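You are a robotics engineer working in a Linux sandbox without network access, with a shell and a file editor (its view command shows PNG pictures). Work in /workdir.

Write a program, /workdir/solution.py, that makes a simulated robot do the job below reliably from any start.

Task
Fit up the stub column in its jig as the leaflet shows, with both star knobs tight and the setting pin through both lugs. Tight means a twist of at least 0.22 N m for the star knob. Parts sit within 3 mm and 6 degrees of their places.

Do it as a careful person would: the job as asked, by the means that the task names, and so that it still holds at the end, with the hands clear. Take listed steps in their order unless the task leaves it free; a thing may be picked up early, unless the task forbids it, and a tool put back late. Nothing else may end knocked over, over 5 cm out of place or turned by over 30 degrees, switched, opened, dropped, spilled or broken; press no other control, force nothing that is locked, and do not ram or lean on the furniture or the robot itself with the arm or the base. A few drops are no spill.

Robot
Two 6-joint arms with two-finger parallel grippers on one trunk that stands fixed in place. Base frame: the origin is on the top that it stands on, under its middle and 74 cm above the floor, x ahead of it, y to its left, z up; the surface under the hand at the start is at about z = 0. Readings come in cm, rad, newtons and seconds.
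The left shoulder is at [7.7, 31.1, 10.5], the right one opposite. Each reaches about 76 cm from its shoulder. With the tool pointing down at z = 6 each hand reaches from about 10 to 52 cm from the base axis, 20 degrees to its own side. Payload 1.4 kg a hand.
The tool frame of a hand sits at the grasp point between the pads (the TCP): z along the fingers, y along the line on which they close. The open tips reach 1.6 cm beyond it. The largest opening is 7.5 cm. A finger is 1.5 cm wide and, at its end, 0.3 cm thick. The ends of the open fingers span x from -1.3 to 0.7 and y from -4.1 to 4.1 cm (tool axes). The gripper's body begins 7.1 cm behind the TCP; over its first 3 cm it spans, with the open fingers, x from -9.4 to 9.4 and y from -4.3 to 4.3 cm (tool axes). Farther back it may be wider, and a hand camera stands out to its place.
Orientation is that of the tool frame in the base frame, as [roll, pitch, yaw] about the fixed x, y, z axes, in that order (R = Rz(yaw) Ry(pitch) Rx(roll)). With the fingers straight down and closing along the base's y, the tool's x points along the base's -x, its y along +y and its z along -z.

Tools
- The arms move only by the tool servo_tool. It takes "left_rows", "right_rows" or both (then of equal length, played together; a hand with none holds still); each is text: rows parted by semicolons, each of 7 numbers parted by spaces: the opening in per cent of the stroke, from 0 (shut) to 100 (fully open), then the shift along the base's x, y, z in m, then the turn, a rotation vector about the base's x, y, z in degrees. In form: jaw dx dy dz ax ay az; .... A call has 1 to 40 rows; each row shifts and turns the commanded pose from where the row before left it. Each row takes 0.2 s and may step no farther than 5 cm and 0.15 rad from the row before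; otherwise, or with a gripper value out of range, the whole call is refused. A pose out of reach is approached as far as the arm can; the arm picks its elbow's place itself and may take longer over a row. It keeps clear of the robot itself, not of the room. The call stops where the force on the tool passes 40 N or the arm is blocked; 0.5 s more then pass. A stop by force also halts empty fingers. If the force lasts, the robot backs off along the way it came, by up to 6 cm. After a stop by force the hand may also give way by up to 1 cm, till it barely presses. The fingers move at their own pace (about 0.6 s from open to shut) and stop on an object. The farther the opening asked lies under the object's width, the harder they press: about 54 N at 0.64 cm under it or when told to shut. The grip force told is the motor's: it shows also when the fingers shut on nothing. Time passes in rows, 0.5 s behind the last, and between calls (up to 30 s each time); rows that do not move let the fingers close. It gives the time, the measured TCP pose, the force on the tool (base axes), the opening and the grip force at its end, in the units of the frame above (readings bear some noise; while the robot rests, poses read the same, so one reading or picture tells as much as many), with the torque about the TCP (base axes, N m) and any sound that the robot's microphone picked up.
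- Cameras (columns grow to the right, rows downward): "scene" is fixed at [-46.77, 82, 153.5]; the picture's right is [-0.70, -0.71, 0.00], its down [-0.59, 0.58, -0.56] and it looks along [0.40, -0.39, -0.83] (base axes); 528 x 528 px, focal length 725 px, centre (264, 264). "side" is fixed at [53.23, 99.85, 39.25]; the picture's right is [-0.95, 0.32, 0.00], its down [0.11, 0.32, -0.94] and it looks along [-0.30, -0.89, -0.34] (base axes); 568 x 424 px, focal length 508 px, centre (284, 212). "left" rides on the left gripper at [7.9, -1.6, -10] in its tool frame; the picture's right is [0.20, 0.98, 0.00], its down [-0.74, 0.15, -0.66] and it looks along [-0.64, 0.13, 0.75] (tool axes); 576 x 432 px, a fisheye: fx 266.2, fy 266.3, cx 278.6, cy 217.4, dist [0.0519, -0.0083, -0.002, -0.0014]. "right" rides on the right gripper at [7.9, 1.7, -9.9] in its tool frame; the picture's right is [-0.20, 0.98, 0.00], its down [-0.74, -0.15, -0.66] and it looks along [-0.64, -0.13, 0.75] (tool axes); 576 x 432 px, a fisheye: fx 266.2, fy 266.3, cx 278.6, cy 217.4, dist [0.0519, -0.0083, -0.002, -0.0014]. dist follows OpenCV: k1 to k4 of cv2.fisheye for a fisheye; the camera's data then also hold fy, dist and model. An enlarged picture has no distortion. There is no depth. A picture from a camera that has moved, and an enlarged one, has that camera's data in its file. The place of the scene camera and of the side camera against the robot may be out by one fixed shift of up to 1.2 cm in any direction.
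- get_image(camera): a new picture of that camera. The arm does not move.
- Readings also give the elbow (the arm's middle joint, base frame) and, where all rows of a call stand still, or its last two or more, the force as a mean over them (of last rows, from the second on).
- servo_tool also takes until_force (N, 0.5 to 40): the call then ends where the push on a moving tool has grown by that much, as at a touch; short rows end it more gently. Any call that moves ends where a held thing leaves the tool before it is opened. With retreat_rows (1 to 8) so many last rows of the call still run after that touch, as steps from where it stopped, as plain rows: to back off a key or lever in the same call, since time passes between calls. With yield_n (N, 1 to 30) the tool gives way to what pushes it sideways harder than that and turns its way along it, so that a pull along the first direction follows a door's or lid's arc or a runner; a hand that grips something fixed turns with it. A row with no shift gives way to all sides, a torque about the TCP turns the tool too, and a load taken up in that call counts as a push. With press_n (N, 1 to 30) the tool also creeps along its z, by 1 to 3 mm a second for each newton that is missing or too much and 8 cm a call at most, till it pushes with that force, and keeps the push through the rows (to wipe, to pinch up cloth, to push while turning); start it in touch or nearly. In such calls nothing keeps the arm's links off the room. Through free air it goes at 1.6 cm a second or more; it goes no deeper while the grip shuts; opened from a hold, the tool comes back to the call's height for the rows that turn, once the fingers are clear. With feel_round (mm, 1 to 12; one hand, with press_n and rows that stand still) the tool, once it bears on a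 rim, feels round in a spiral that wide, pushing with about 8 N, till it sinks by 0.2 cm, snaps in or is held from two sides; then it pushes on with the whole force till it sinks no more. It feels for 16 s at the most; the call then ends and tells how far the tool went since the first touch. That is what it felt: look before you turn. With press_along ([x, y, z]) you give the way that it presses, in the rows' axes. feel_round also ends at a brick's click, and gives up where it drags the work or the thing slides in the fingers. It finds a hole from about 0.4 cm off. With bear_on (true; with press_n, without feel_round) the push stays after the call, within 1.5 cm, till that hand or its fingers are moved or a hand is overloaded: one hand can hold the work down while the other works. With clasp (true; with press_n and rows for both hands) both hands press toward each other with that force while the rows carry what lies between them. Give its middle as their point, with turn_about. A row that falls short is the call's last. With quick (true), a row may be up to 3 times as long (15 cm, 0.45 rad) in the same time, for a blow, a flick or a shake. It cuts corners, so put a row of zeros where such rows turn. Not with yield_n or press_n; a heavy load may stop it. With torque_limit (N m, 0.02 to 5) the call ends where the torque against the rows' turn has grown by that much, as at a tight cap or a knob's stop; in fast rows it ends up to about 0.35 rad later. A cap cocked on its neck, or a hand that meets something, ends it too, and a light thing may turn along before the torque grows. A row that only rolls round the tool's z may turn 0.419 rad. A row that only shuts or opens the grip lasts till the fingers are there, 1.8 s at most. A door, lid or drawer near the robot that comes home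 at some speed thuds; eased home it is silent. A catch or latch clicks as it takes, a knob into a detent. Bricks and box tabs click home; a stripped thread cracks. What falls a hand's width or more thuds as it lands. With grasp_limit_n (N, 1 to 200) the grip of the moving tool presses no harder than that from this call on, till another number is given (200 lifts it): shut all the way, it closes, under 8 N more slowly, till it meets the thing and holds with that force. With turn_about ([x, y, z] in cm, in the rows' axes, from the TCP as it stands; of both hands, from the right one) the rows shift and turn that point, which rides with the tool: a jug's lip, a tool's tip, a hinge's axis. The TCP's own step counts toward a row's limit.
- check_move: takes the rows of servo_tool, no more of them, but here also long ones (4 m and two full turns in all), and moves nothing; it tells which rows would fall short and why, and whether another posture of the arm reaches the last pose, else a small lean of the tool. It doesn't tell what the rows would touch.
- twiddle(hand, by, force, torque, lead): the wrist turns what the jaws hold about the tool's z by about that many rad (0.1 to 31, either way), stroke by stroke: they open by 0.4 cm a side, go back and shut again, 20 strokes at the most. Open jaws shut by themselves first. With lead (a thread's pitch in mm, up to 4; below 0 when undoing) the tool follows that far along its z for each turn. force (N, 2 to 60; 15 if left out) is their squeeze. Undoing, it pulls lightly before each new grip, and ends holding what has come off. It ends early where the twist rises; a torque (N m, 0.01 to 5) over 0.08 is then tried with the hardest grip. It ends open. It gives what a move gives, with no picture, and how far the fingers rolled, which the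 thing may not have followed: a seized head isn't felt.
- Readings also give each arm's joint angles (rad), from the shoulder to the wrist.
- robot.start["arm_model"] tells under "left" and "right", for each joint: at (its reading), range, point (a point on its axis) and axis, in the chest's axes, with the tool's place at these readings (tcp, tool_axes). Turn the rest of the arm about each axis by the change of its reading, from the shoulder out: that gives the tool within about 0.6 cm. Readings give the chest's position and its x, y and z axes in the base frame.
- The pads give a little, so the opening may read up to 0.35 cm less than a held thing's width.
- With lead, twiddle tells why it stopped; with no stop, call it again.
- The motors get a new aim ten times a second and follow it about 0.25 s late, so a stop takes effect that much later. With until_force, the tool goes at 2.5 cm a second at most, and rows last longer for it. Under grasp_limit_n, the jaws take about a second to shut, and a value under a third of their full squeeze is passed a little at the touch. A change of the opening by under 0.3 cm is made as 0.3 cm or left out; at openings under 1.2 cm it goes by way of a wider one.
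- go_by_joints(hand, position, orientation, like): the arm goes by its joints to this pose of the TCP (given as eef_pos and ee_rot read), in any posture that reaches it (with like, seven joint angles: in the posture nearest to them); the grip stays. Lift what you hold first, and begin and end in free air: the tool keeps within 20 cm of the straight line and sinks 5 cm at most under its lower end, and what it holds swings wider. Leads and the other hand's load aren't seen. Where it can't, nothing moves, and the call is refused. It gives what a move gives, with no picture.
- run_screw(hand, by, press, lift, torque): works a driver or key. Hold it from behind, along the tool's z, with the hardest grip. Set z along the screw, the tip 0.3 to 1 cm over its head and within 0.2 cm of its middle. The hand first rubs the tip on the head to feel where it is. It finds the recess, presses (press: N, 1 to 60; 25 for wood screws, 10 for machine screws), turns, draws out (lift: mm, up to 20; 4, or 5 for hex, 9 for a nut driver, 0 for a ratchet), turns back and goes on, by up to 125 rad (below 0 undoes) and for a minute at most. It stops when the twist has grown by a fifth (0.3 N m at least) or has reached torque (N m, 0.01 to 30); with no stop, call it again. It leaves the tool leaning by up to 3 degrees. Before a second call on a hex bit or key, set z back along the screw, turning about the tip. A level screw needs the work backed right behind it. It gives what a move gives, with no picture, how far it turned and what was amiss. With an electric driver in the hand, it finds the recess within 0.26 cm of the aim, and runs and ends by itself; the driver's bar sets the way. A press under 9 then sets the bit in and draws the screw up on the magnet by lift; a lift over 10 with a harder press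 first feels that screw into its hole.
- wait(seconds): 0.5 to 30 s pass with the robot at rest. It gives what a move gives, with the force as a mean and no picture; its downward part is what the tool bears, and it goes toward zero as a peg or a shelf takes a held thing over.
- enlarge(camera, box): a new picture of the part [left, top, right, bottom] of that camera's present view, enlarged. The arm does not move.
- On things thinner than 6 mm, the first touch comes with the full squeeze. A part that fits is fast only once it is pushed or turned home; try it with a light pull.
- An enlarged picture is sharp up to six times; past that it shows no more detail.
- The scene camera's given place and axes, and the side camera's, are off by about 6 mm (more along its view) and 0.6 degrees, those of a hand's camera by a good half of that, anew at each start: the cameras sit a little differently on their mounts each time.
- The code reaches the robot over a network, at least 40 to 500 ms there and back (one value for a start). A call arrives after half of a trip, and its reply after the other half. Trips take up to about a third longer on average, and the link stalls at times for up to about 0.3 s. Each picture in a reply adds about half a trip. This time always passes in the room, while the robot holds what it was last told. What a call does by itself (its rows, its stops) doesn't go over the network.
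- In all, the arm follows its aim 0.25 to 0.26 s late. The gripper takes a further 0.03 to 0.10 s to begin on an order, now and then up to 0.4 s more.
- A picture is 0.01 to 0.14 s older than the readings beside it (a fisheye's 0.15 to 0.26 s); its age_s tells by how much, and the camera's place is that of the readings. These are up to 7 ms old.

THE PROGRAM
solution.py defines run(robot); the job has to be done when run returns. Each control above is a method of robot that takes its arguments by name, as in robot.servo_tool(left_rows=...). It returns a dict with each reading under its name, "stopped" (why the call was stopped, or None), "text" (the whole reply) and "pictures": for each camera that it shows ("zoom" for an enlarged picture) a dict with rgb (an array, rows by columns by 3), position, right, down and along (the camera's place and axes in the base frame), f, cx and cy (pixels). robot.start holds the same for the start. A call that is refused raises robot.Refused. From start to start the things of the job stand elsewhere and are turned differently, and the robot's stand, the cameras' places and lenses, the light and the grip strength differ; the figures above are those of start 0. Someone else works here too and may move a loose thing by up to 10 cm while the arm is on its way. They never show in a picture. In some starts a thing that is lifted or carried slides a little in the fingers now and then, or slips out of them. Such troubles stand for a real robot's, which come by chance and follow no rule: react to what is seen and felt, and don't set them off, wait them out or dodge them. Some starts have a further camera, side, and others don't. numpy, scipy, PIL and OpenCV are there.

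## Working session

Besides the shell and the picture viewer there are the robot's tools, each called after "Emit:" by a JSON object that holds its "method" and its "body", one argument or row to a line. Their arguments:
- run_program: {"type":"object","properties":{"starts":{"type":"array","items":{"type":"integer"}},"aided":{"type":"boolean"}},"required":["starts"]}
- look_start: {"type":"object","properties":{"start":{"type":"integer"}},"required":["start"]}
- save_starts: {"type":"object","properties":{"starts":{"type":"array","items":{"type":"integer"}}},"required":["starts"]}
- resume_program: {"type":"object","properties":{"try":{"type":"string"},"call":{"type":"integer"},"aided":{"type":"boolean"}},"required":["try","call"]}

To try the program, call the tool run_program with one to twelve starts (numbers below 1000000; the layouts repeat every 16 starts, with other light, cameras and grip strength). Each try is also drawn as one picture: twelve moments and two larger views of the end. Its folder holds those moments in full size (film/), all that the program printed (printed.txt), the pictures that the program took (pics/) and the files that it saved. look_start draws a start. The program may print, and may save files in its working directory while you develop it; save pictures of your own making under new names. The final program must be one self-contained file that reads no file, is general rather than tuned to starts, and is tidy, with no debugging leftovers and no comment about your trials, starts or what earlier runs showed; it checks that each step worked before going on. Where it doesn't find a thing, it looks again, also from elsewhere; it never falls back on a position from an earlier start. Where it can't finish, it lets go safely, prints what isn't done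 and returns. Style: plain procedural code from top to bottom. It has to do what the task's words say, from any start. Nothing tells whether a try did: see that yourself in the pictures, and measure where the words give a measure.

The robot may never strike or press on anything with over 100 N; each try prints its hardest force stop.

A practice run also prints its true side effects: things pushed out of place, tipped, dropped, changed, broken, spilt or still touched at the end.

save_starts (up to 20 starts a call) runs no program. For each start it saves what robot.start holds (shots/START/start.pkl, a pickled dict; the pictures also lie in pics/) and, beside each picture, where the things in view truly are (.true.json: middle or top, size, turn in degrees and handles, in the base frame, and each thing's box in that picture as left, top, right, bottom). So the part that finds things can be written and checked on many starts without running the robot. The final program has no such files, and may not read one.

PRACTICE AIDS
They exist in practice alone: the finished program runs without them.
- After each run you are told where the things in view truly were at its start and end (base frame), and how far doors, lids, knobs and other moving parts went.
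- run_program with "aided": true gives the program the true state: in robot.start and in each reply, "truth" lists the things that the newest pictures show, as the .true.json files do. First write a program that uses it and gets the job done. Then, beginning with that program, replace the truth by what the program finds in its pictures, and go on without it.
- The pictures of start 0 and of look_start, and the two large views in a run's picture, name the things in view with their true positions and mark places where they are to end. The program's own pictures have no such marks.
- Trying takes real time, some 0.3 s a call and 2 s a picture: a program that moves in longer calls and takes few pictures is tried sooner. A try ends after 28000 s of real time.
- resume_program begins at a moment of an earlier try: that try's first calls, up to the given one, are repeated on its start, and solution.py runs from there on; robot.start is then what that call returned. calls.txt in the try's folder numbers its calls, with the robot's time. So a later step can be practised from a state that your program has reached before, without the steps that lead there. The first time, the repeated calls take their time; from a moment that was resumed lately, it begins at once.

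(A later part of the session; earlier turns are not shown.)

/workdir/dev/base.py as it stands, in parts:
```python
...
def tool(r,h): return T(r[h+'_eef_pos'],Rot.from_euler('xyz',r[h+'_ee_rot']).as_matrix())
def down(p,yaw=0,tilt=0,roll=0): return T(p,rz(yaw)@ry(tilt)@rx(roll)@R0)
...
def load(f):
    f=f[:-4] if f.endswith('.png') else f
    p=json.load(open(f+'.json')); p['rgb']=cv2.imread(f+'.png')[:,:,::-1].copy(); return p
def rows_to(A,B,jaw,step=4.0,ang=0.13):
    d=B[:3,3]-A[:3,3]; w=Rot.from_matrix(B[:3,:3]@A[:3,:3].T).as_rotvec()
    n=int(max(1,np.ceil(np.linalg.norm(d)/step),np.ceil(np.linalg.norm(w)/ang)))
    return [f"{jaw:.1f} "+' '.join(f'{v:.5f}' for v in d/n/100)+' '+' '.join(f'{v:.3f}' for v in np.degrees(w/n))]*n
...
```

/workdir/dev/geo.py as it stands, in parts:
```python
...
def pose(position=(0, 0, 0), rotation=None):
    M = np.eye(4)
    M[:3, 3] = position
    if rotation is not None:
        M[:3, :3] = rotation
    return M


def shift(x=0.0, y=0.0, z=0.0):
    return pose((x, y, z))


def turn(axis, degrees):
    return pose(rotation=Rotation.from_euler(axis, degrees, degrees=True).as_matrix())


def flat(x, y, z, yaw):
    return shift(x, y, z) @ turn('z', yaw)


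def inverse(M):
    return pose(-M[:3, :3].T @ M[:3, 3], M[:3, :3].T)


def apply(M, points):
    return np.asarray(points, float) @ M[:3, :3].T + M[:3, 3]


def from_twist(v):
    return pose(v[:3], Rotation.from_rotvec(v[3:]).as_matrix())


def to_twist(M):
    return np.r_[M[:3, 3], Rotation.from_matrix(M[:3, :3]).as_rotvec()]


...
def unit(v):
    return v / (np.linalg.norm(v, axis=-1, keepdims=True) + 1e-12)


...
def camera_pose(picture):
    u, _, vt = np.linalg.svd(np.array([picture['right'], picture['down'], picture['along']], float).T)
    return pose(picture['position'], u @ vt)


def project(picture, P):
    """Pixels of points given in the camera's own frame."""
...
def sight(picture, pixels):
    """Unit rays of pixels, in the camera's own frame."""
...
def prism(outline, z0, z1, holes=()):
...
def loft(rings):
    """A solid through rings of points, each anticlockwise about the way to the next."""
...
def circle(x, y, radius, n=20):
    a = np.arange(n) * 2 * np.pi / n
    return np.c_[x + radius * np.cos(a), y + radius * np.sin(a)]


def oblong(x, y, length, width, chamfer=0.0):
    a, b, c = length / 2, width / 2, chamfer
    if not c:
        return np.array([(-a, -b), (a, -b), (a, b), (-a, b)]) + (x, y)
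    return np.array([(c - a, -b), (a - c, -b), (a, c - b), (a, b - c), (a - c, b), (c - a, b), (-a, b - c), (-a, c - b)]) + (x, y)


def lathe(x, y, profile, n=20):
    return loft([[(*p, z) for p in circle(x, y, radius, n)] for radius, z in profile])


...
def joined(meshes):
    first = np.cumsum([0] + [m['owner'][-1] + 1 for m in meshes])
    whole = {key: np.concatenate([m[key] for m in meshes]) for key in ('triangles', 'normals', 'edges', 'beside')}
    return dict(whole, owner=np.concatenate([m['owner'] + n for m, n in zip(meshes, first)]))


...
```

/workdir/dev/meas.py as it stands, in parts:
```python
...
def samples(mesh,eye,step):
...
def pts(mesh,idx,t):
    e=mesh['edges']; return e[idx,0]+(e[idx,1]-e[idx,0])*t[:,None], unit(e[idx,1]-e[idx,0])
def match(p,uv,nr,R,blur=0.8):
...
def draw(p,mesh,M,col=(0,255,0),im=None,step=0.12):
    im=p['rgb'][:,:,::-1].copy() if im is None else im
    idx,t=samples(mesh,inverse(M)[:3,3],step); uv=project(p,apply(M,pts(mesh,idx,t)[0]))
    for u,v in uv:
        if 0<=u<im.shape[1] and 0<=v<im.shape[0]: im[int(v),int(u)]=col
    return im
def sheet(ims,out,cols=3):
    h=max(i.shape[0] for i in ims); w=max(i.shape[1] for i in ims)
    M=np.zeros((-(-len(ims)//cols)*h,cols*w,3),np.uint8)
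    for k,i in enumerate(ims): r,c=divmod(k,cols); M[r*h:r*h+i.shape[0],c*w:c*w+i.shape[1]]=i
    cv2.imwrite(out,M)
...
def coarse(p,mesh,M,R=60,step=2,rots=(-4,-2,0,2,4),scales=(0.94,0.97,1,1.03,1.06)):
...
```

View /tmp/m1.png

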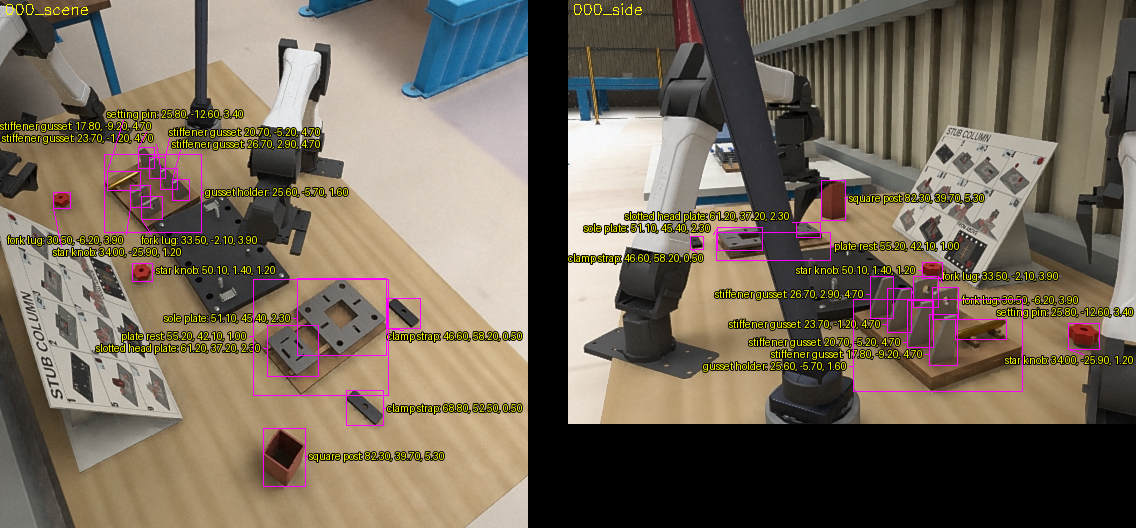

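```bash
cd /workdir/dev
cat > /tmp/a.py <<'E'
import sys; sys.path.insert(0,'/workdir/dev')
from meas import *
np.set_printoptions(precision=2,suppress=True,linewidth=150)
D='/workdir/runs/005_start8/pics/'
p=load(D+'007_zoom'); C=camera_pose(p)
Tt=np.array([[-0.907, -0.421, 0.028, 35.32], [-0.421, 0.907, 0.011, -20.01], [-0.03, -0.002, -1.0, 16.41], [0.0, 0.0, 0.0, 1.0]])
M=inverse(Tt)@C
def on(uv,y):
    d=M[:3,:3]@sight(p,np.array(uv,float)); return M[:3,3]+d*(y-M[1,3])/d[1]
for uv in[(305,125),(340,125),(296,190),(380,195),(450,295),(262,340),(575,355),(572,385)]: print(uv,on(uv,4.0))
print('roll cyl',[on(uv,0) for uv in[(345,450),(505,450),(28,462),(72,502),(115,458),(72,418),(288,400),(570,430)]])
# own camera triangulation
def tri(obs,h='left'):
    A=[];b=[]
    for f,uv,dy in obs:
        p=load(D+f); R=np.array([[0.20,0.98,0.0],[-0.74,0.15,-0.66],[-0.64,0.13,0.75]]).T
        d=unit(R@sight(p,np.array(uv,float))); o=np.array([7.9,-1.6-dy,-10]); Q=np.eye(3)-np.outer(d,d); A.append(Q); b.append(Q@o)
    return np.linalg.lstsq(np.vstack(A),np.hstack(b),rcond=None)[0]
print(tri([('046_zoom',(683-576,1303-1152),-3.745),('056_zoom',(1438-1152,1333-1152),-.305)]))
print(tri([('046_zoom',(1080-576,1372-1152),3.745),('056_zoom',(1487-1152,1343-1152),.305)]))
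sheet([cv2.imread(D+f+'.png') for f in('045_left','052_left','053_zoom','067_right','068_zoom','075_zoom')],'/tmp/m1.png')
E
python3 /tmp/a.py
```

```text
(305, 125) [-0.04  4.    0.42]
(340, 125) [-1.18  4.    0.62]
(296, 190) [-0.16  4.   -1.73]
(380, 195) [-2.91  4.   -1.4 ]
(450, 295) [-5.76  4.   -4.17]
(262, 340) [ 0.01  4.   -6.77]
(575, 355) [-10.03   4.    -5.31]
(572, 385) [-10.11   4.    -6.27]
roll cyl [array([ -2.96,   0.  , -10.13]), array([-8.5,  0. , -9. ]), array([  8.45,   0.  , -12.91]), array([  6.53,   0.  , -14.01]), array([  5.26,   0.  , -12.11]), array([  7.13,   0.  , -11.  ]), array([-0.6 ,  0.  , -8.79]), array([-10.58,   0.  ,  -7.87])]
[0.37 0.29 1.77]
[0.55 0.6  1.44]
```

View /tmp/m1.png

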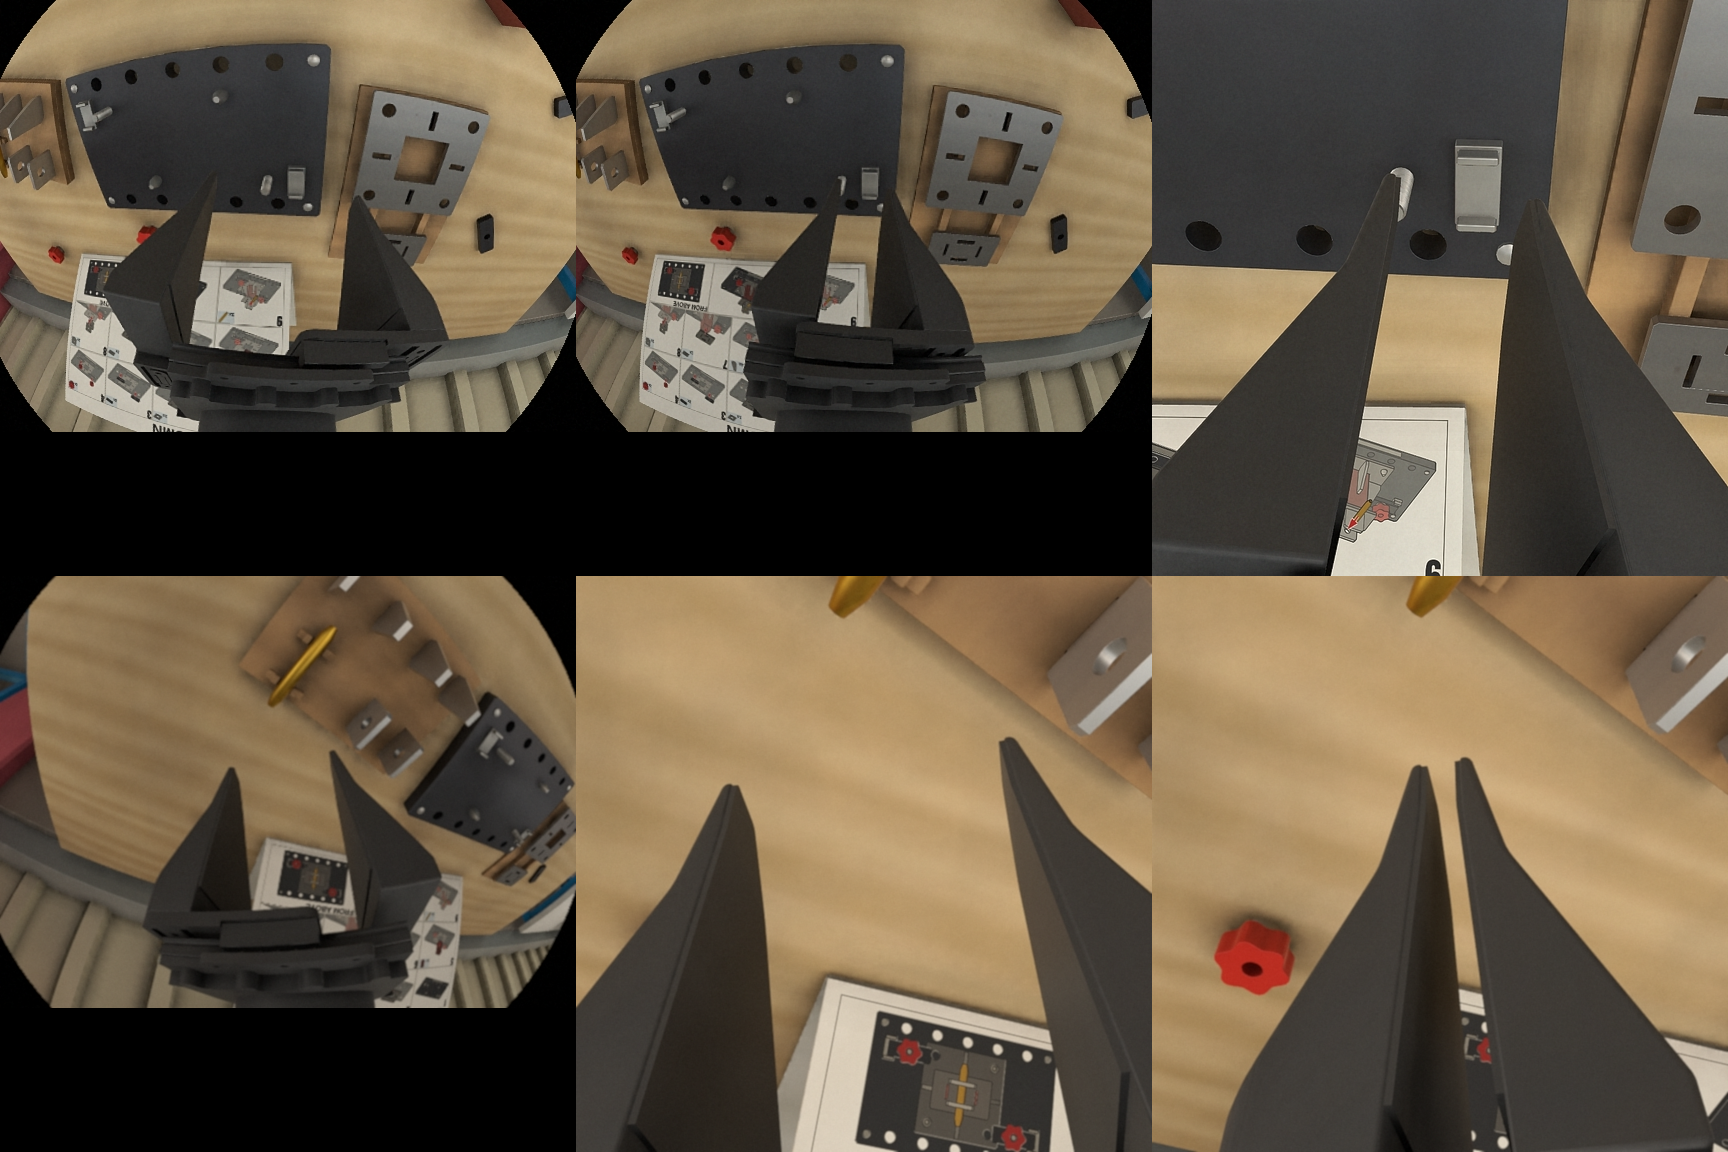

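```bash
cd /workdir/dev; cat > m_fing.py <<'E'
from meas import *
import pickle
from base import tool
np.set_printoptions(precision=3,suppress=True,linewidth=150)
D='/workdir/runs/005_start8/pics/'
MOUNT={}
for h in('left','right'):
    L=[]
    for i in range(16):
        s=pickle.load(open(f'/workdir/shots/{i}/start.pkl','rb')); L.append(to_twist(inverse(tool(s,h))@camera_pose(s['pictures'][h])))
    MOUNT[h]=from_twist(np.mean(L,0)); print(h,np.mean(L,0),np.std(L,0))
def finger(q,side,w):
    rings=[]
    for k in range(5):
        z,a,b,t=q[f'z{k}'],q[f'a{k}'],q[f'b{k}'],q[f't{k}']
        ys=(w/2,w/2+t) if side>0 else(-w/2-t,-w/2)
        rings.append([(b,ys[0],z),(a,ys[0],z),(a,ys[1],z),(b,ys[1],z)])
    return loft(rings[::-1])
q=dict(z0=1.6,a0=.35,b0=-.7,t0=.25, z1=-.2,a1=.5,b1=-1.8,t1=.6, z2=-3.2,a2=.9,b2=-4.,t2=2., z3=-4.2,a3=1.05,b3=-5.,t3=2.5, z4=-5.7,a4=1.3,b4=-9.,t4=2.7)
V=[];Wd=[];G=[]
for g,(h,ns,ws) in enumerate((('left',(46,49,53,56),(7.49,5.0,2.48,.61)),('right',(65,68,72,75),(7.45,4.97,2.45,.5)))):
    for n,w in zip(ns,ws):
        for f in(f'{n:03d}_zoom',f'{n-1:03d}_{h}'):
            V.append([load(D+f),inverse(MOUNT[h])]); Wd.append(w); G.append(g)
def build(q,w): return joined([finger(q,1,w),finger(q,-1,w)])
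free=[k for k in q if k not in('z0','a0','z2','b4')]
for R in(16,16,12,12,8,8,5,5,3,3):
    obs=[]
    for (p,M),w in zip(V,Wd):
        mesh=build(q,w); idx,t=samples(mesh,inverse(M)[:3,3],.1 if 'dist' not in p else .25); P,Dd=pts(mesh,idx,t)
        uv=project(p,apply(M,P)); tg=unit(project(p,apply(M,P+Dd*.01))-uv); nr=np.c_[-tg[:,1],tg[:,0]]
        H,W=p['rgb'].shape[:2]; ok=(uv>3).all(1)&(uv<(W-3,H-3)).all(1)
        idx,t,uv,nr=idx[ok],t[ok],uv[ok],nr[ok]
        d,ok=match(p,uv,nr,R if 'dist' not in p else max(2,R//2),max(.8,R/8)); obs.append((idx[ok],t[ok],(uv+nr*d[:,None])[ok],nr[ok]))
    base=[build(q,w)['edges'] for w in Wd]; dm=[(build(dict(q,**{k:q[k]+1e-3}),1)['edges']-build(q,1)['edges'])/1e-3 for k in free]; n=len(free)
    def res(x):
        dd=sum(a*b for a,b in zip(x,dm)); out=[]
        for (p,M),(idx,t,uv,nr),g,e in zip(V,obs,G,base):
            P,_=pts(dict(edges=e+dd),idx,t); out.append(((project(p,apply(M@from_twist(x[n+6*g:n+6*g+6]),P))-uv)*nr).sum(1))
        return np.concatenate(out+[x[:n]*(20 if R>8 else 5),x[n:]*np.tile([1,1,1,300,300,300],2)])
    s=least_squares(res,np.zeros(n+12),loss='cauchy',f_scale=R/6,max_nfev=10)
    for k,v in zip(free,s.x): q[k]+=v
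    for v,g in zip(V,G): v[1]=v[1]@from_twist(s.x[n+6*g:n+6*g+6])
print(np.median(abs(s.fun)),{k:round(float(v),2) for k,v in q.items()})
for h,i in(('left',0),('right',8)):
    t=to_twist(MOUNT[h]@V[i][1]); print(h,t[:3],np.degrees(t[3:]))
sheet([draw(V[i][0],build(q,Wd[i]),V[i][1],step=.05) for i in(4,10,14,11)],'/tmp/m1.png',2)
E
python3 m_fing.py
```

```text
left [ 7.875 -1.627 -9.916 -0.6   -0.488  1.304] [0.065 0.019 0.055 0.001 0.001 0.001]
right [ 7.927  1.642 -9.86  -0.515 -0.633  1.69 ] [0.044 0.056 0.016 0.001 0.001 0.001]
0.7671500046351944 {'z0': 1.6, 'a0': 0.35, 'b0': -0.7, 't0': 0.29, 'z1': -0.41, 'a1': 0.24, 'b1': -2.65, 't1': 0.62, 'z2': -3.2, 'a2': 0.29, 'b2': -4.91, 't2': 1.83, 'z3': -5.01, 'a3': 0.28, 'b3': -3.93, 't3': 2.68, 'z4': -5.33, 'a4': 0.28, 'b4': -9.0, 't4': 2.94}
left [0.046 0.097 0.127] [ 0.315 -7.524  0.392]
right [ 0.325  0.176 -0.35 ] [-2.417 -1.471 -0.59 ]
```

View /tmp/m1.png

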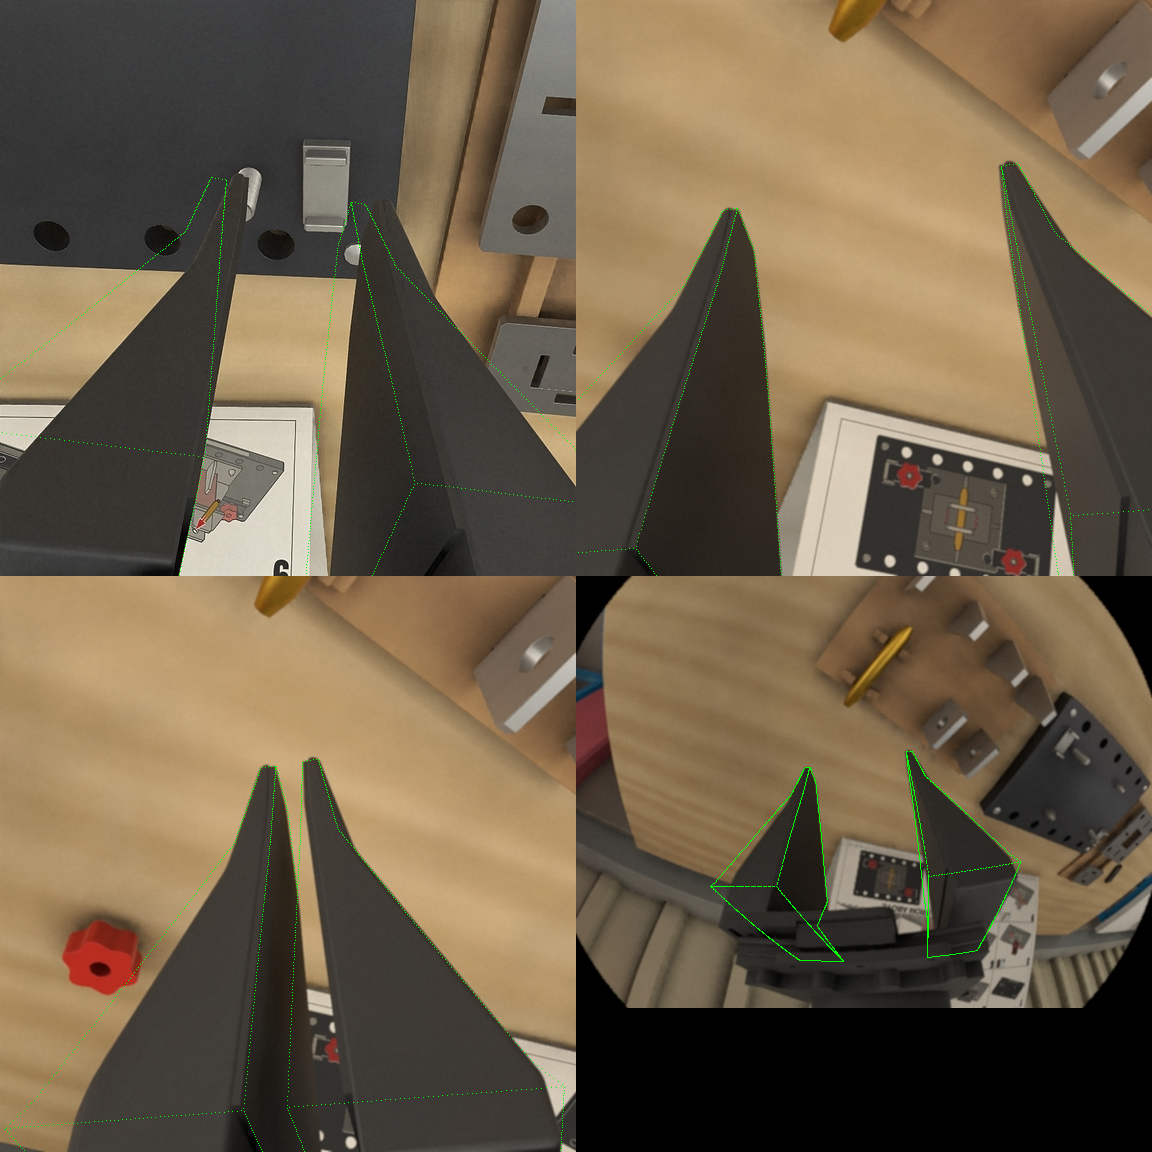

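```bash
cd /workdir/dev; python3 - <<'E'
s=open('m_fing.py').read()
s=s.replace("free=[k","""q=dict(z0=1.6,a0=.35,b0=-.6,t0=.27, z1=-.5,a1=.5,b1=-2.0,t1=.6, z2=-3.2,a2=.75,b2=-4.,t2=1.6, z3=-4.8,a3=.9,b3=-5.3,t3=2.2, z4=-5.7,a4=1.0,b4=-9.,t4=2.3)
for g in(0,1):
    i=8*g+2; p,M=V[i]; M=coarse(p,build(q,Wd[i]),M,40,1,(0,),(.98,1,1.02))
    for v,k in zip(V,G):
        if k==g: v[1]=M
free=[k""")
s=s.replace("(16,16,12,12,8,8,5,5,3,3)","(12,12,12,12,8,8,8,5,5,3,3)").replace("x[n:]*np.tile([1,1,1,300,300,300],2)","x[n:]*np.tile([1,1,1,3000,3000,3000],2)")
open('m_fing.py','w').write(s)
E
python3 m_fing.py | tail -3
```

```text
0.6636494773198912 {'z0': 1.6, 'a0': 0.35, 'b0': -0.78, 't0': 0.31, 'z1': -1.25, 'a1': 0.52, 'b1': -2.94, 't1': 0.67, 'z2': -3.2, 'a2': 0.77, 'b2': -4.04, 't2': 1.3, 'z3': -5.37, 'a3': 1.0, 'b3': -5.3, 't3': 2.03, 'z4': -6.16, 'a4': 1.12, 'b4': -9.0, 't4': 2.43}
left [0.074 0.477 0.108] [-1.391 -0.41  -0.242]
right [ 0.172  0.228 -0.11 ] [ 0.643 -0.838  0.429]
```

View /tmp/m1.png

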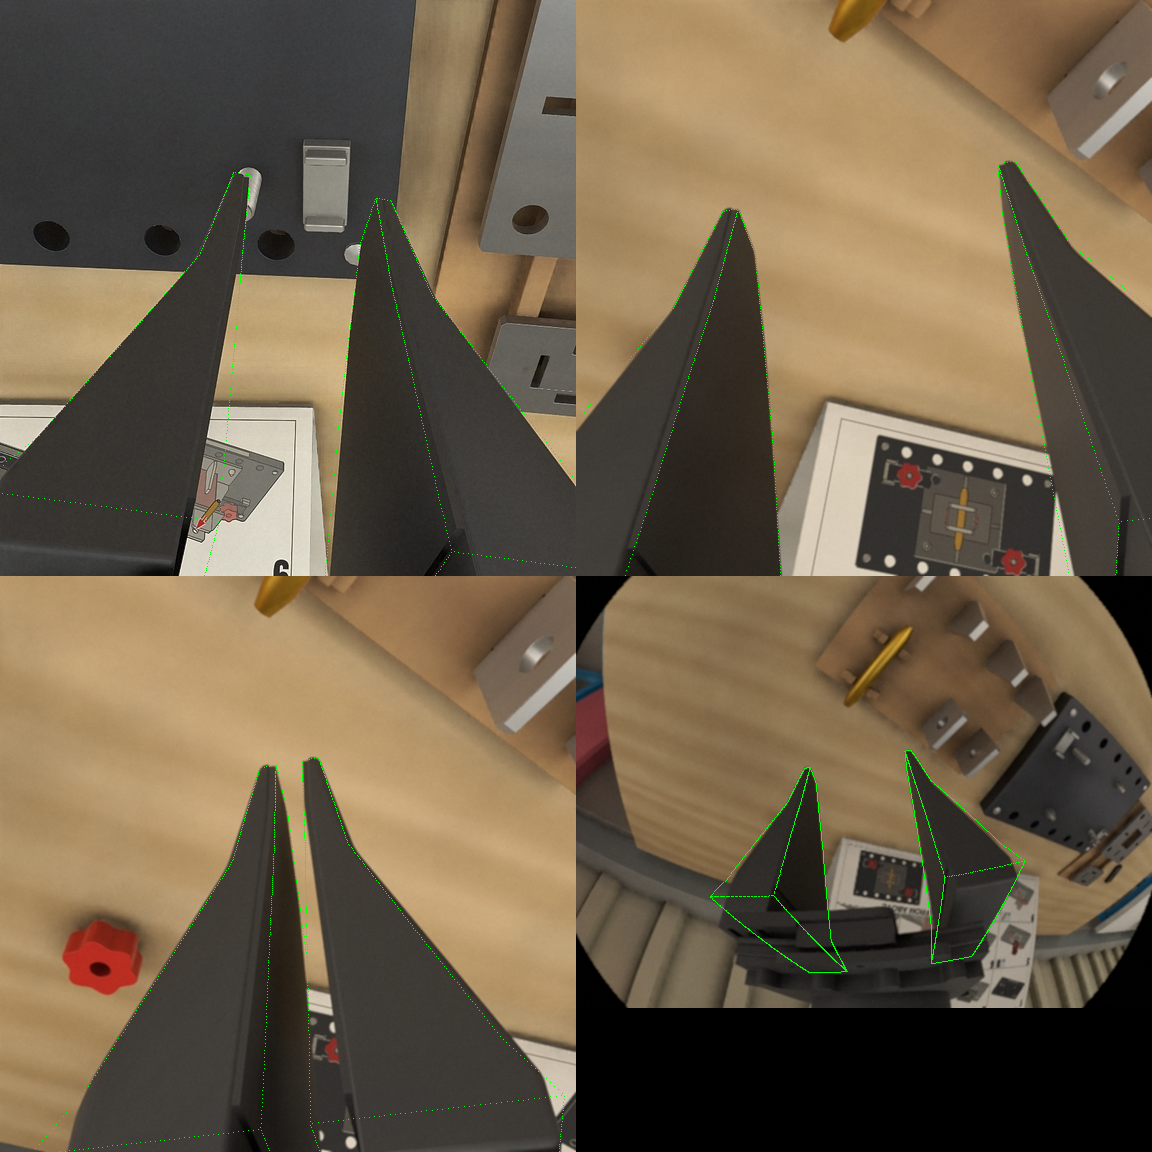

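```bash
cd /workdir/dev
cat > kin.py <<'E'
from geo import *

# ---------------------------------------------------------------- the arms

SIDE = {'left': 1.0, 'right': -1.0}
DOWN = pose(rotation=np.diag([-1.0, 1.0, -1.0]))
UPPER_ARM, FOREARM, WRIST, HAND = 26.4, (24.5, 6.0), 7.4, (-4.4, 0.0, -16.63)
LOWEST = np.array([-2.5, -1.536, 0.035, -1.536, -1.536, -2.06])
HIGHEST = np.array([2.5, 2.059, 3.054, 1.536, 1.536, 2.06])


def spin(axis, angle):
    i, j = (axis + 1) % 3, (axis + 2) % 3
    M = np.eye(4)
    M[i, i] = M[j, j] = np.cos(angle)
    M[j, i] = np.sin(angle)
    M[i, j] = -M[j, i]
    return M


def links(hand, q):
    """The frames of the six joints and of the tool."""
    frames = [shift(6, 30 * SIDE[hand], 10.5) @ spin(2, q[0])]
    frames.append(frames[-1] @ shift(2) @ spin(1, q[1]))
    frames.append(frames[-1] @ shift(z=UPPER_ARM) @ spin(1, q[2] - np.pi / 2))
    frames.append(frames[-1] @ shift(FOREARM[0], 0, FOREARM[1]) @ spin(1, q[3] - np.pi / 2))
    frames.append(frames[-1] @ shift(z=-WRIST) @ spin(0, q[4]))
    frames.append(frames[-1] @ spin(2, q[5]))
    return frames + [frames[-1] @ shift(*HAND) @ DOWN]


def joints_for(hand, tool):
    """The joint angles for a tool pose, limits aside; None beyond the arm's length."""
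    wrist = tool @ DOWN @ shift(*-np.array(HAND))
    x, y, z = wrist[:3, 3] - (6, 30 * SIDE[hand], 10.5)
    yaw = np.arctan2(y, x)
    R = spin(2, -yaw)[:3, :3] @ wrist[:3, :3]
    pitch = np.arctan2(R[0, 2], R[2, 2])
    r, z = np.hypot(x, y) - 2 + WRIST * np.sin(pitch), z + WRIST * np.cos(pitch)
    forearm = np.hypot(*FOREARM)
    cosine = (r * r + z * z - UPPER_ARM ** 2 - forearm ** 2) / (2 * UPPER_ARM * forearm)
    if abs(cosine) > 1:
        return None
    bend = np.arccos(cosine)
    shoulder = np.arctan2(r, z) - np.arctan2(forearm * np.sin(bend), UPPER_ARM + forearm * cosine)
    elbow = bend + np.arctan2(FOREARM[1], FOREARM[0])
    return np.array([yaw, shoulder, elbow, pitch + np.pi - shoulder - elbow,
                     -np.arcsin(np.clip(R[1, 2], -1, 1)), np.arctan2(R[1, 0], R[1, 1])])


def aimed(position, heading, lean=0.0):
    """A tool pose whose camera looks toward the heading; the fingers lean forward from straight down."""
    return flat(*position, heading) @ turn('y', -lean) @ DOWN


def tool_read(reply, hand):
    return pose(reply[hand + '_eef_pos'], Rotation.from_euler('xyz', reply[hand + '_ee_rot']).as_matrix())
E
cat > /tmp/a.py <<'E'
import sys; sys.path.insert(0,'/workdir/dev')
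from kin import *
import pickle
np.set_printoptions(precision=3,suppress=True,linewidth=150)
for i in(0,8):
  s=pickle.load(open(f'/workdir/shots/{i}/start.pkl','rb'))
  for h in SIDE:
    q=joints_for(h,tool_read(s,h)); print(q,s[h+'_joint angles'],abs(links(h,q)[-1]-tool_read(s,h)).max())
# jig pose from scene picture
from meas import *
def jig():
    z=2;L=[prism(oblong(0,0,19,30,.4),0,z,[circle(a*7.8,b*5,.8,12) for a in(-1,1) for b in(-2,-1,0,1,2)])]
    for a in(-1,1):
        L.append(lathe(a*4.5,a*9,[(.5,z),(.5,z+2.65)],8)); L.append(prism(oblong(a*4.5,a*12.1,3.55,1.8),z,z+.6))
    return joined(L)
J={}
for i in range(16):
    s=pickle.load(open(f'/workdir/shots/{i}/start.pkl','rb'))
    import json
    t={x['name']:x for x in json.load(open(f'/workdir/shots/{i}/pics/000_scene.true.json'))['things']}
    a=np.array(t['sole plate']['centre']); b=np.array(t['fork lug']['centre']); mid=(a+b)/2
    xs=np.arange(-12,12.1,.5); tot=0
    yaws=np.arange(-50,21,2)
    sc=np.zeros((len(yaws),len(xs),len(xs)))
    for c in('scene','side'):
        p=s['pictures'][c]; C=camera_pose(p)
        g=np.arange(-40,40,.5); X,Y=np.meshgrid(mid[0]+g,mid[1]+g,indexing='ij'); uv=project(p,apply(inverse(C),np.stack([X,Y,0*X+1],-1))).astype(np.float32)
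        im=cv2.remap(p['rgb'],uv[...,0],uv[...,1],cv2.INTER_LINEAR).astype(np.float32)
        wood=((im[...,0]-im[...,2])/(im.sum(2)+10)>.1)&(im.sum(2)>200)
        for k,y in enumerate(yaws):
            K=np.zeros((100,100),np.float32)
            for w,l,v in((23,34,.3),(19,30,-1)): cv2.fillPoly(K,[np.round(apply(turn('z',y),np.c_[oblong(0,0,w,l),np.zeros(4)])[:,1::-1]*2+50).astype(np.int32)],v)
            sc[k]+=cv2.filter2D(wood.astype(np.float32),-1,K)[80-24:80+25,80-24:80+25]*(1 if c=='scene' else .2)
    k,u,v=np.unravel_index(sc.argmax(),sc.shape); J[i]=(round(mid[0]+xs[u],1),round(mid[1]+xs[v],1),int(yaws[k])); print(i,*J[i],end=' | ')
E
python3 /tmp/a.py
```

```text
[ 0.585  0.119  1.764  1.256  0.006 -0.581] [-0.585, 0.119, 0.0, 1.763, 1.257, 1.576, -0.579] 7.105427357601002e-15
[ 0.006  0.464  1.282  1.432  0.004 -0.007] [0.007, 0.463, 0.0, 1.285, 1.429, 1.567, 0.007] 7.105427357601002e-15
[-0.007  0.449  1.369  1.347 -0.005  0.006] [0.007, 0.449, 0.0, 1.368, 1.347, 1.566, 0.007] 8.881784197001252e-15
[ 0.006  0.466  1.288  1.419  0.002 -0.015] [0.005, 0.466, 0.0, 1.288, 1.419, 1.567, 0.014] 7.105427357601002e-15
0 32.5 14.6 0 | 1 32.8 -1.5 0 | 2 31.6 23.4 0 | 3 33.8 24.0 0 | 4 26.2 5.5 0 | 5 32.1 16.1 0 | 6 30.4 4.2 0 | 7 31.4 4.8 0 | 8 31.6 15.0 0 | 9 31.6 15.6 0 | 10 33.6 5.0 0 | 11 34.8 26.0 0 | 12 31.0 -5.8 0 | 13 39.8 15.6 -48 | 14 33.6 14.8 0 | 15 31.8 14.4 0 | 
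```

```bash
cd /workdir
cat > solution.py <<'E'
import sys; sys.path.insert(0,'/workdir/dev')
from kin import *
from base import rows_to
import pickle
S={}; LOG=[]
def goq(robot,h,q,jaw=100):
    q0=joints_for(h,tool_read(S['r'],h))
    n=int(max(2,np.abs(q-q0).max()/0.07)); P=[links(h,q0+(q-q0)*k/n)[-1] for k in range(n+1)]
    rows=sum((rows_to(a,b,jaw,4.5) for a,b in zip(P,P[1:])),[])+[f'{jaw} 0 0 0 0 0 0']*2
    for i in range(0,len(rows),40):
        S['r']=robot.servo_tool(**{h+'_rows':';'.join(rows[i:i+40])})
        if S['r']['stopped']: print(S['r']['stopped'])
    LOG.append((h,q,tool_read(S['r'],h),S['r'][h+'_grip_width'],None))
def safe(h,q0,q):
    for k in np.linspace(0,1,15):
        L=links(h,q0+(q-q0)*k); t=L[-1]; P=apply(t,[(0,4,1.6),(0,-4,1.6),(9.5,0,-9),(-9.4,4,-6),(-9.4,-4,-6),(-4.4,0,-24)])
        if P[:,2].min()<min(11.5,8+k*20) or P[:,0].max()>49 or P[:,0].min()<10: return False
    return True
def run(robot):
    S['r']=robot.start; rng=np.random.default_rng(1)
    t={x['name']:x for x in robot.start['truth']}
    J=(np.array(t['sole plate']['centre'])+t['fork lug']['centre'])/2; J[2]=2
    park={h:joints_for(h,aimed((24,SIDE[h]*44,18),SIDE[h]*35,15)) for h in SIDE}
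    for h in SIDE: goq(robot,h,park[h])
    for h in SIDE:
        for jaw in(100,55,15):
            goq(robot,h,park[h],jaw); goq(robot,h,park[h],jaw)
            LOG.append((h,'fingers',tool_read(S['r'],h),S['r'][h+'_grip_width'],robot.enlarge(camera=h,box=[180,150,380,290])['pictures']['zoom']))
        q0=park[h]; n=0
        while n<22:
            d=np.degrees(np.arctan2(J[1]-30*SIDE[h],J[0]-6))
            M=aimed(J+rng.uniform((-14,-14,10),(12,14,20)),d+rng.uniform(-100,100),rng.uniform(-15,45))@turn('x',rng.uniform(-8,8))
            q=joints_for(h,M)
            if q is None or (q<LOWEST+.12).any() or (q>HIGHEST-.12).any() or q[2]<.6 or not safe(h,q0,q): continue
            c=unit(apply(inverse(M),J)-(7.9,0,-10))
            if c@unit(np.array([-.4,0,.9]))<.9: continue
            goq(robot,h,q); q0=q; n+=1
            LOG.append((h,'pic',tool_read(S['r'],h),S['r'][h+'_grip_width'],robot.get_image(camera=h)['pictures'][h]))
        goq(robot,h,park[h])
    pickle.dump((J,robot.start['truth'],LOG),open('log.pkl','wb'))
E
```

```text
(no output)
```

Emit:
{"method": "run_program", "body": {
  "starts": [8,6,7,10],
  "aided": true
}}

```text
start 8: the program ran to its end; ended at 207 s after 110 calls; force stops 0; side effects: none; picture: runs/007_start8/film.png
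truly, at the start (base frame, cm): sole plate middle [33.1, 40.3, 2.3], turned -93.0 degrees; slotted head plate middle [46.1, 39.6, 2.3], turned -93.0 degrees; square post middle [13.9, 47.8, 5.3], turned -38.0 degrees; stiffener gusset middle [25.3, -6.2, 4.7], turned 165.0 degrees; stiffener gusset middle [24.0, -11.0, 4.7], turned 165.0 degrees; stiffener gusset middle [22.7, -15.8, 4.7], turned 165.0 degrees; stiffener gusset middle [21.4, -20.7, 4.7], turned 165.0 degrees; fork lug middle [33.4, -8.3, 3.9], turned 165.0 degrees; fork lug middle [32.1, -13.2, 3.9], turned 165.0 degrees; setting pin middle [30.1, -20.9, 3.4], turned -105.0 degrees; clamp strap middle [22.8, 62.2, 0.5], turned -65.0 degrees; clamp strap middle [44.5, 55.7, 0.5], turned 30.0 degrees; star knob middle [47.3, 5.1, 1.2], turned -92.0 degrees; star knob middle [55.1, -23.4, 1.2], turned -156.0 degrees; plate rest middle [38.4, 40.0, 1.0], turned -93.0 degrees; gusset holder middle [27.4, -14.5, 1.6], turned -105.0 degrees
truly, at the end (base frame, cm): sole plate middle [33.1, 40.3, 2.3], turned -93.0 degrees; slotted head plate middle [46.1, 39.6, 2.3], turned -93.0 degrees; square post middle [13.9, 47.8, 5.3], turned -38.0 degrees; stiffener gusset middle [25.3, -6.2, 4.7], turned 165.0 degrees; stiffener gusset middle [24.0, -11.0, 4.7], turned 165.0 degrees; stiffener gusset middle [22.7, -15.8, 4.7], turned 165.0 degrees; stiffener gusset middle [21.4, -20.7, 4.7], turned 165.0 degrees; fork lug middle [33.4, -8.3, 3.9], turned 165.0 degrees; fork lug middle [32.1, -13.2, 3.9], turned 165.0 degrees; setting pin middle [30.1, -20.9, 3.4], turned -105.0 degrees; clamp strap middle [22.8, 62.2, 0.5], turned -65.0 degrees; clamp strap middle [44.5, 55.7, 0.5], turned 30.0 degrees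; star knob middle [47.3, 5.1, 1.2], turned -92.0 degrees; star knob middle [55.1, -23.4, 1.2], turned -156.0 degrees; plate rest middle [38.4, 40.0, 1.0], turned -93.0 degrees; gusset holder middle [27.4, -14.5, 1.6], turned -105.0 degrees

start 6: the program ran to its end; ended at 218 s after 110 calls; force stops 0; side effects: none; picture: runs/007_start6/film.png
truly, at the start (base frame, cm): sole plate middle [33.7, 30.1, 2.3], turned -88.0 degrees; slotted head plate middle [46.7, 30.4, 2.3], turned -88.0 degrees; square post middle [44.0, 47.7, 5.3], turned -53.0 degrees; stiffener gusset middle [16.3, -20.2, 4.7], turned -158.0 degrees; stiffener gusset middle [18.3, -24.8, 4.7], turned -158.0 degrees; stiffener gusset middle [20.2, -29.4, 4.7], turned -158.0 degrees; stiffener gusset middle [22.1, -34.0, 4.7], turned -158.0 degrees; fork lug middle [24.2, -16.9, 3.9], turned -158.0 degrees; fork lug middle [26.1, -21.6, 3.9], turned -158.0 degrees; setting pin middle [29.1, -29.0, 3.4], turned -68.0 degrees; clamp strap middle [12.6, 15.3, 0.5], turned -102.0 degrees; clamp strap middle [35.6, 56.0, 0.5], turned 86.0 degrees; star knob middle [45.7, -15.2, 1.2], turned -12.0 degrees; star knob middle [47.2, 3.5, 1.2], turned 120.0 degrees; plate rest middle [38.9, 30.2, 1.0], turned -88.0 degrees; gusset holder middle [23.1, -25.5, 1.6], turned -68.0 degrees
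truly, at the end (base frame, cm): sole plate middle [33.7, 30.1, 2.3], turned -88.0 degrees; slotted head plate middle [46.7, 30.4, 2.3], turned -88.0 degrees; square post middle [44.0, 47.7, 5.3], turned -53.0 degrees; stiffener gusset middle [16.3, -20.2, 4.7], turned -158.0 degrees; stiffener gusset middle [18.3, -24.8, 4.7], turned -158.0 degrees; stiffener gusset middle [20.2, -29.4, 4.7], turned -158.0 degrees; stiffener gusset middle [22.1, -34.0, 4.7], turned -158.0 degrees; fork lug middle [24.2, -16.9, 3.9], turned -158.0 degrees; fork lug middle [26.1, -21.6, 3.9], turned -158.0 degrees; setting pin middle [29.1, -29.0, 3.4], turned -68.0 degrees; clamp strap middle [12.6, 15.3, 0.5], turned -102.0 degrees; clamp strap middle [35.6, 56.0, 0.5], turned 86.0 degrees; star knob middle [45.7, -15.2, 1.2], turned -12.0 degrees; star knob middle [47.2, 3.5, 1.2], turned 120.0 degrees; gusset holder middle [23.1, -25.5, 1.6], turned -68.0 degrees; plate rest middle [38.9, 30.2, 1.0], turned -88.0 degrees

start 7: the program ran to its end; ended at 192 s after 110 calls; force stops 0; side effects: none; picture: runs/007_start7/film.png
truly, at the start (base frame, cm): sole plate middle [33.1, 31.1, 2.3], turned -70.0 degrees; slotted head plate middle [45.3, 35.5, 2.3], turned -70.0 degrees; square post middle [51.0, 49.8, 5.3], turned -132.0 degrees; stiffener gusset middle [19.3, -18.9, 4.7], turned -165.0 degrees; stiffener gusset middle [20.6, -23.7, 4.7], turned -165.0 degrees; stiffener gusset middle [21.9, -28.5, 4.7], turned -165.0 degrees; stiffener gusset middle [23.2, -33.4, 4.7], turned -165.0 degrees; fork lug middle [27.5, -16.7, 3.9], turned -165.0 degrees; fork lug middle [28.8, -21.5, 3.9], turned -165.0 degrees; setting pin middle [30.9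, -29.2, 3.4], turned -75.0 degrees; clamp strap middle [21.2, 50.4, 0.5], turned -145.0 degrees; clamp strap middle [14.4, 35.0, 0.5], turned -77.0 degrees; star knob middle [43.8, 8.0, 1.2], turned 17.0 degrees; star knob middle [15.2, -5.4, 1.2], turned -131.0 degrees; plate rest middle [38.0, 32.9, 1.0], turned -70.0 degrees; gusset holder middle [25.3, -25.0, 1.6], turned -75.0 degrees
truly, at the end (base frame, cm): sole plate middle [33.1, 31.1, 2.3], turned -70.0 degrees; slotted head plate middle [45.3, 35.5, 2.3], turned -70.0 degrees; square post middle [51.0, 49.8, 5.3], turned -132.0 degrees; stiffener gusset middle [19.3, -18.9, 4.7], turned -165.0 degrees; stiffener gusset middle [20.6, -23.7, 4.7], turned -165.0 degrees; stiffener gusset middle [21.9, -28.5, 4.7], turned -165.0 degrees; stiffener gusset middle [23.2, -33.4, 4.7], turned -165.0 degrees; fork lug middle [27.5, -16.7, 3.9], turned -165.0 degrees; fork lug middle [28.8, -21.5, 3.9], turned -165.0 degrees; setting pin middle [30.9, -29.2, 3.4], turned -75.0 degrees; clamp strap middle [21.2, 50.4, 0.5], turned -145.0 degrees; clamp strap middle [14.4, 35.0, 0.5], turned -77.0 degrees; star knob middle [43.8, 8.0, 1.2], turned 17.0 degrees; star knob middle [15.2, -5.4, 1.2], turned -131.0 degrees; plate rest middle [38.0, 32.9, 1.0], turned -70.0 degrees; gusset holder middle [25.3, -25.0, 1.6], turned -75.0 degrees

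start 10: the program ran to its end; ended at 187 s after 110 calls; force stops 0; side effects: none; picture: runs/007_start10/film.png
truly, at the start (base frame, cm): sole plate middle [24.3, 35.6, 2.3], turned -113.0 degrees; slotted head plate middle [36.3, 30.6, 2.3], turned -113.0 degrees; square post middle [48.4, 29.5, 5.3], turned 12.0 degrees; stiffener gusset middle [27.9, -18.6, 4.7], turned -150.0 degrees; stiffener gusset middle [30.5, -23.0, 4.7], turned -150.0 degrees; stiffener gusset middle [33.0, -27.3, 4.7], turned -150.0 degrees; stiffener gusset middle [35.5, -31.6, 4.7], turned -150.0 degrees; fork lug middle [35.2, -14.4, 3.9], turned -150.0 degrees; fork lug middle [37.8, -18.7, 3.9], turned -150.0 degrees; setting pin middle [41.8, -25.6, 3.4], turned -60.0 degrees; clamp strap middle [28.5, 54.2, 0.5], turned -100.0 degrees; clamp strap middle [42.1, 58.8, 0.5], turned -51.0 degrees; star knob middle [9.7, 4.2, 1.2], turned 174.0 degrees; star knob middle [16.9, -26.1, 1.2], turned 119.0 degrees; gusset holder middle [35.3, -23.0, 1.6], turned -60.0 degrees; plate rest middle [29.1, 33.6, 1.0], turned -113.0 degrees
truly, at the end (base frame, cm): sole plate middle [24.3, 35.6, 2.3], turned -113.0 degrees; slotted head plate middle [36.3, 30.6, 2.3], turned -113.0 degrees; square post middle [48.4, 29.5, 5.3], turned 12.0 degrees; stiffener gusset middle [27.9, -18.6, 4.7], turned -150.0 degrees; stiffener gusset middle [30.5, -23.0, 4.7], turned -150.0 degrees; stiffener gusset middle [33.0, -27.3, 4.7], turned -150.0 degrees; stiffener gusset middle [35.5, -31.6, 4.7], turned -150.0 degrees; fork lug middle [35.2, -14.4, 3.9], turned -150.0 degrees; fork lug middle [37.8, -18.7, 3.9], turned -150.0 degrees; setting pin middle [41.8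, -25.6, 3.4], turned -60.0 degrees; clamp strap middle [28.5, 54.2, 0.5], turned -100.0 degrees; clamp strap middle [42.1, 58.8, 0.5], turned -51.0 degrees; star knob middle [9.7, 4.2, 1.2], turned 174.0 degrees; star knob middle [16.9, -26.1, 1.2], turned 119.0 degrees; plate rest middle [29.1, 33.6, 1.0], turned -113.0 degrees; gusset holder middle [35.3, -23.0, 1.6], turned -60.0 degrees
```

```bash
cd /workdir; ls runs
```

```text
002_start8
003_start8
004_start8
005_start8
006_start13
007_start10
007_start6
007_start7
007_start8
```

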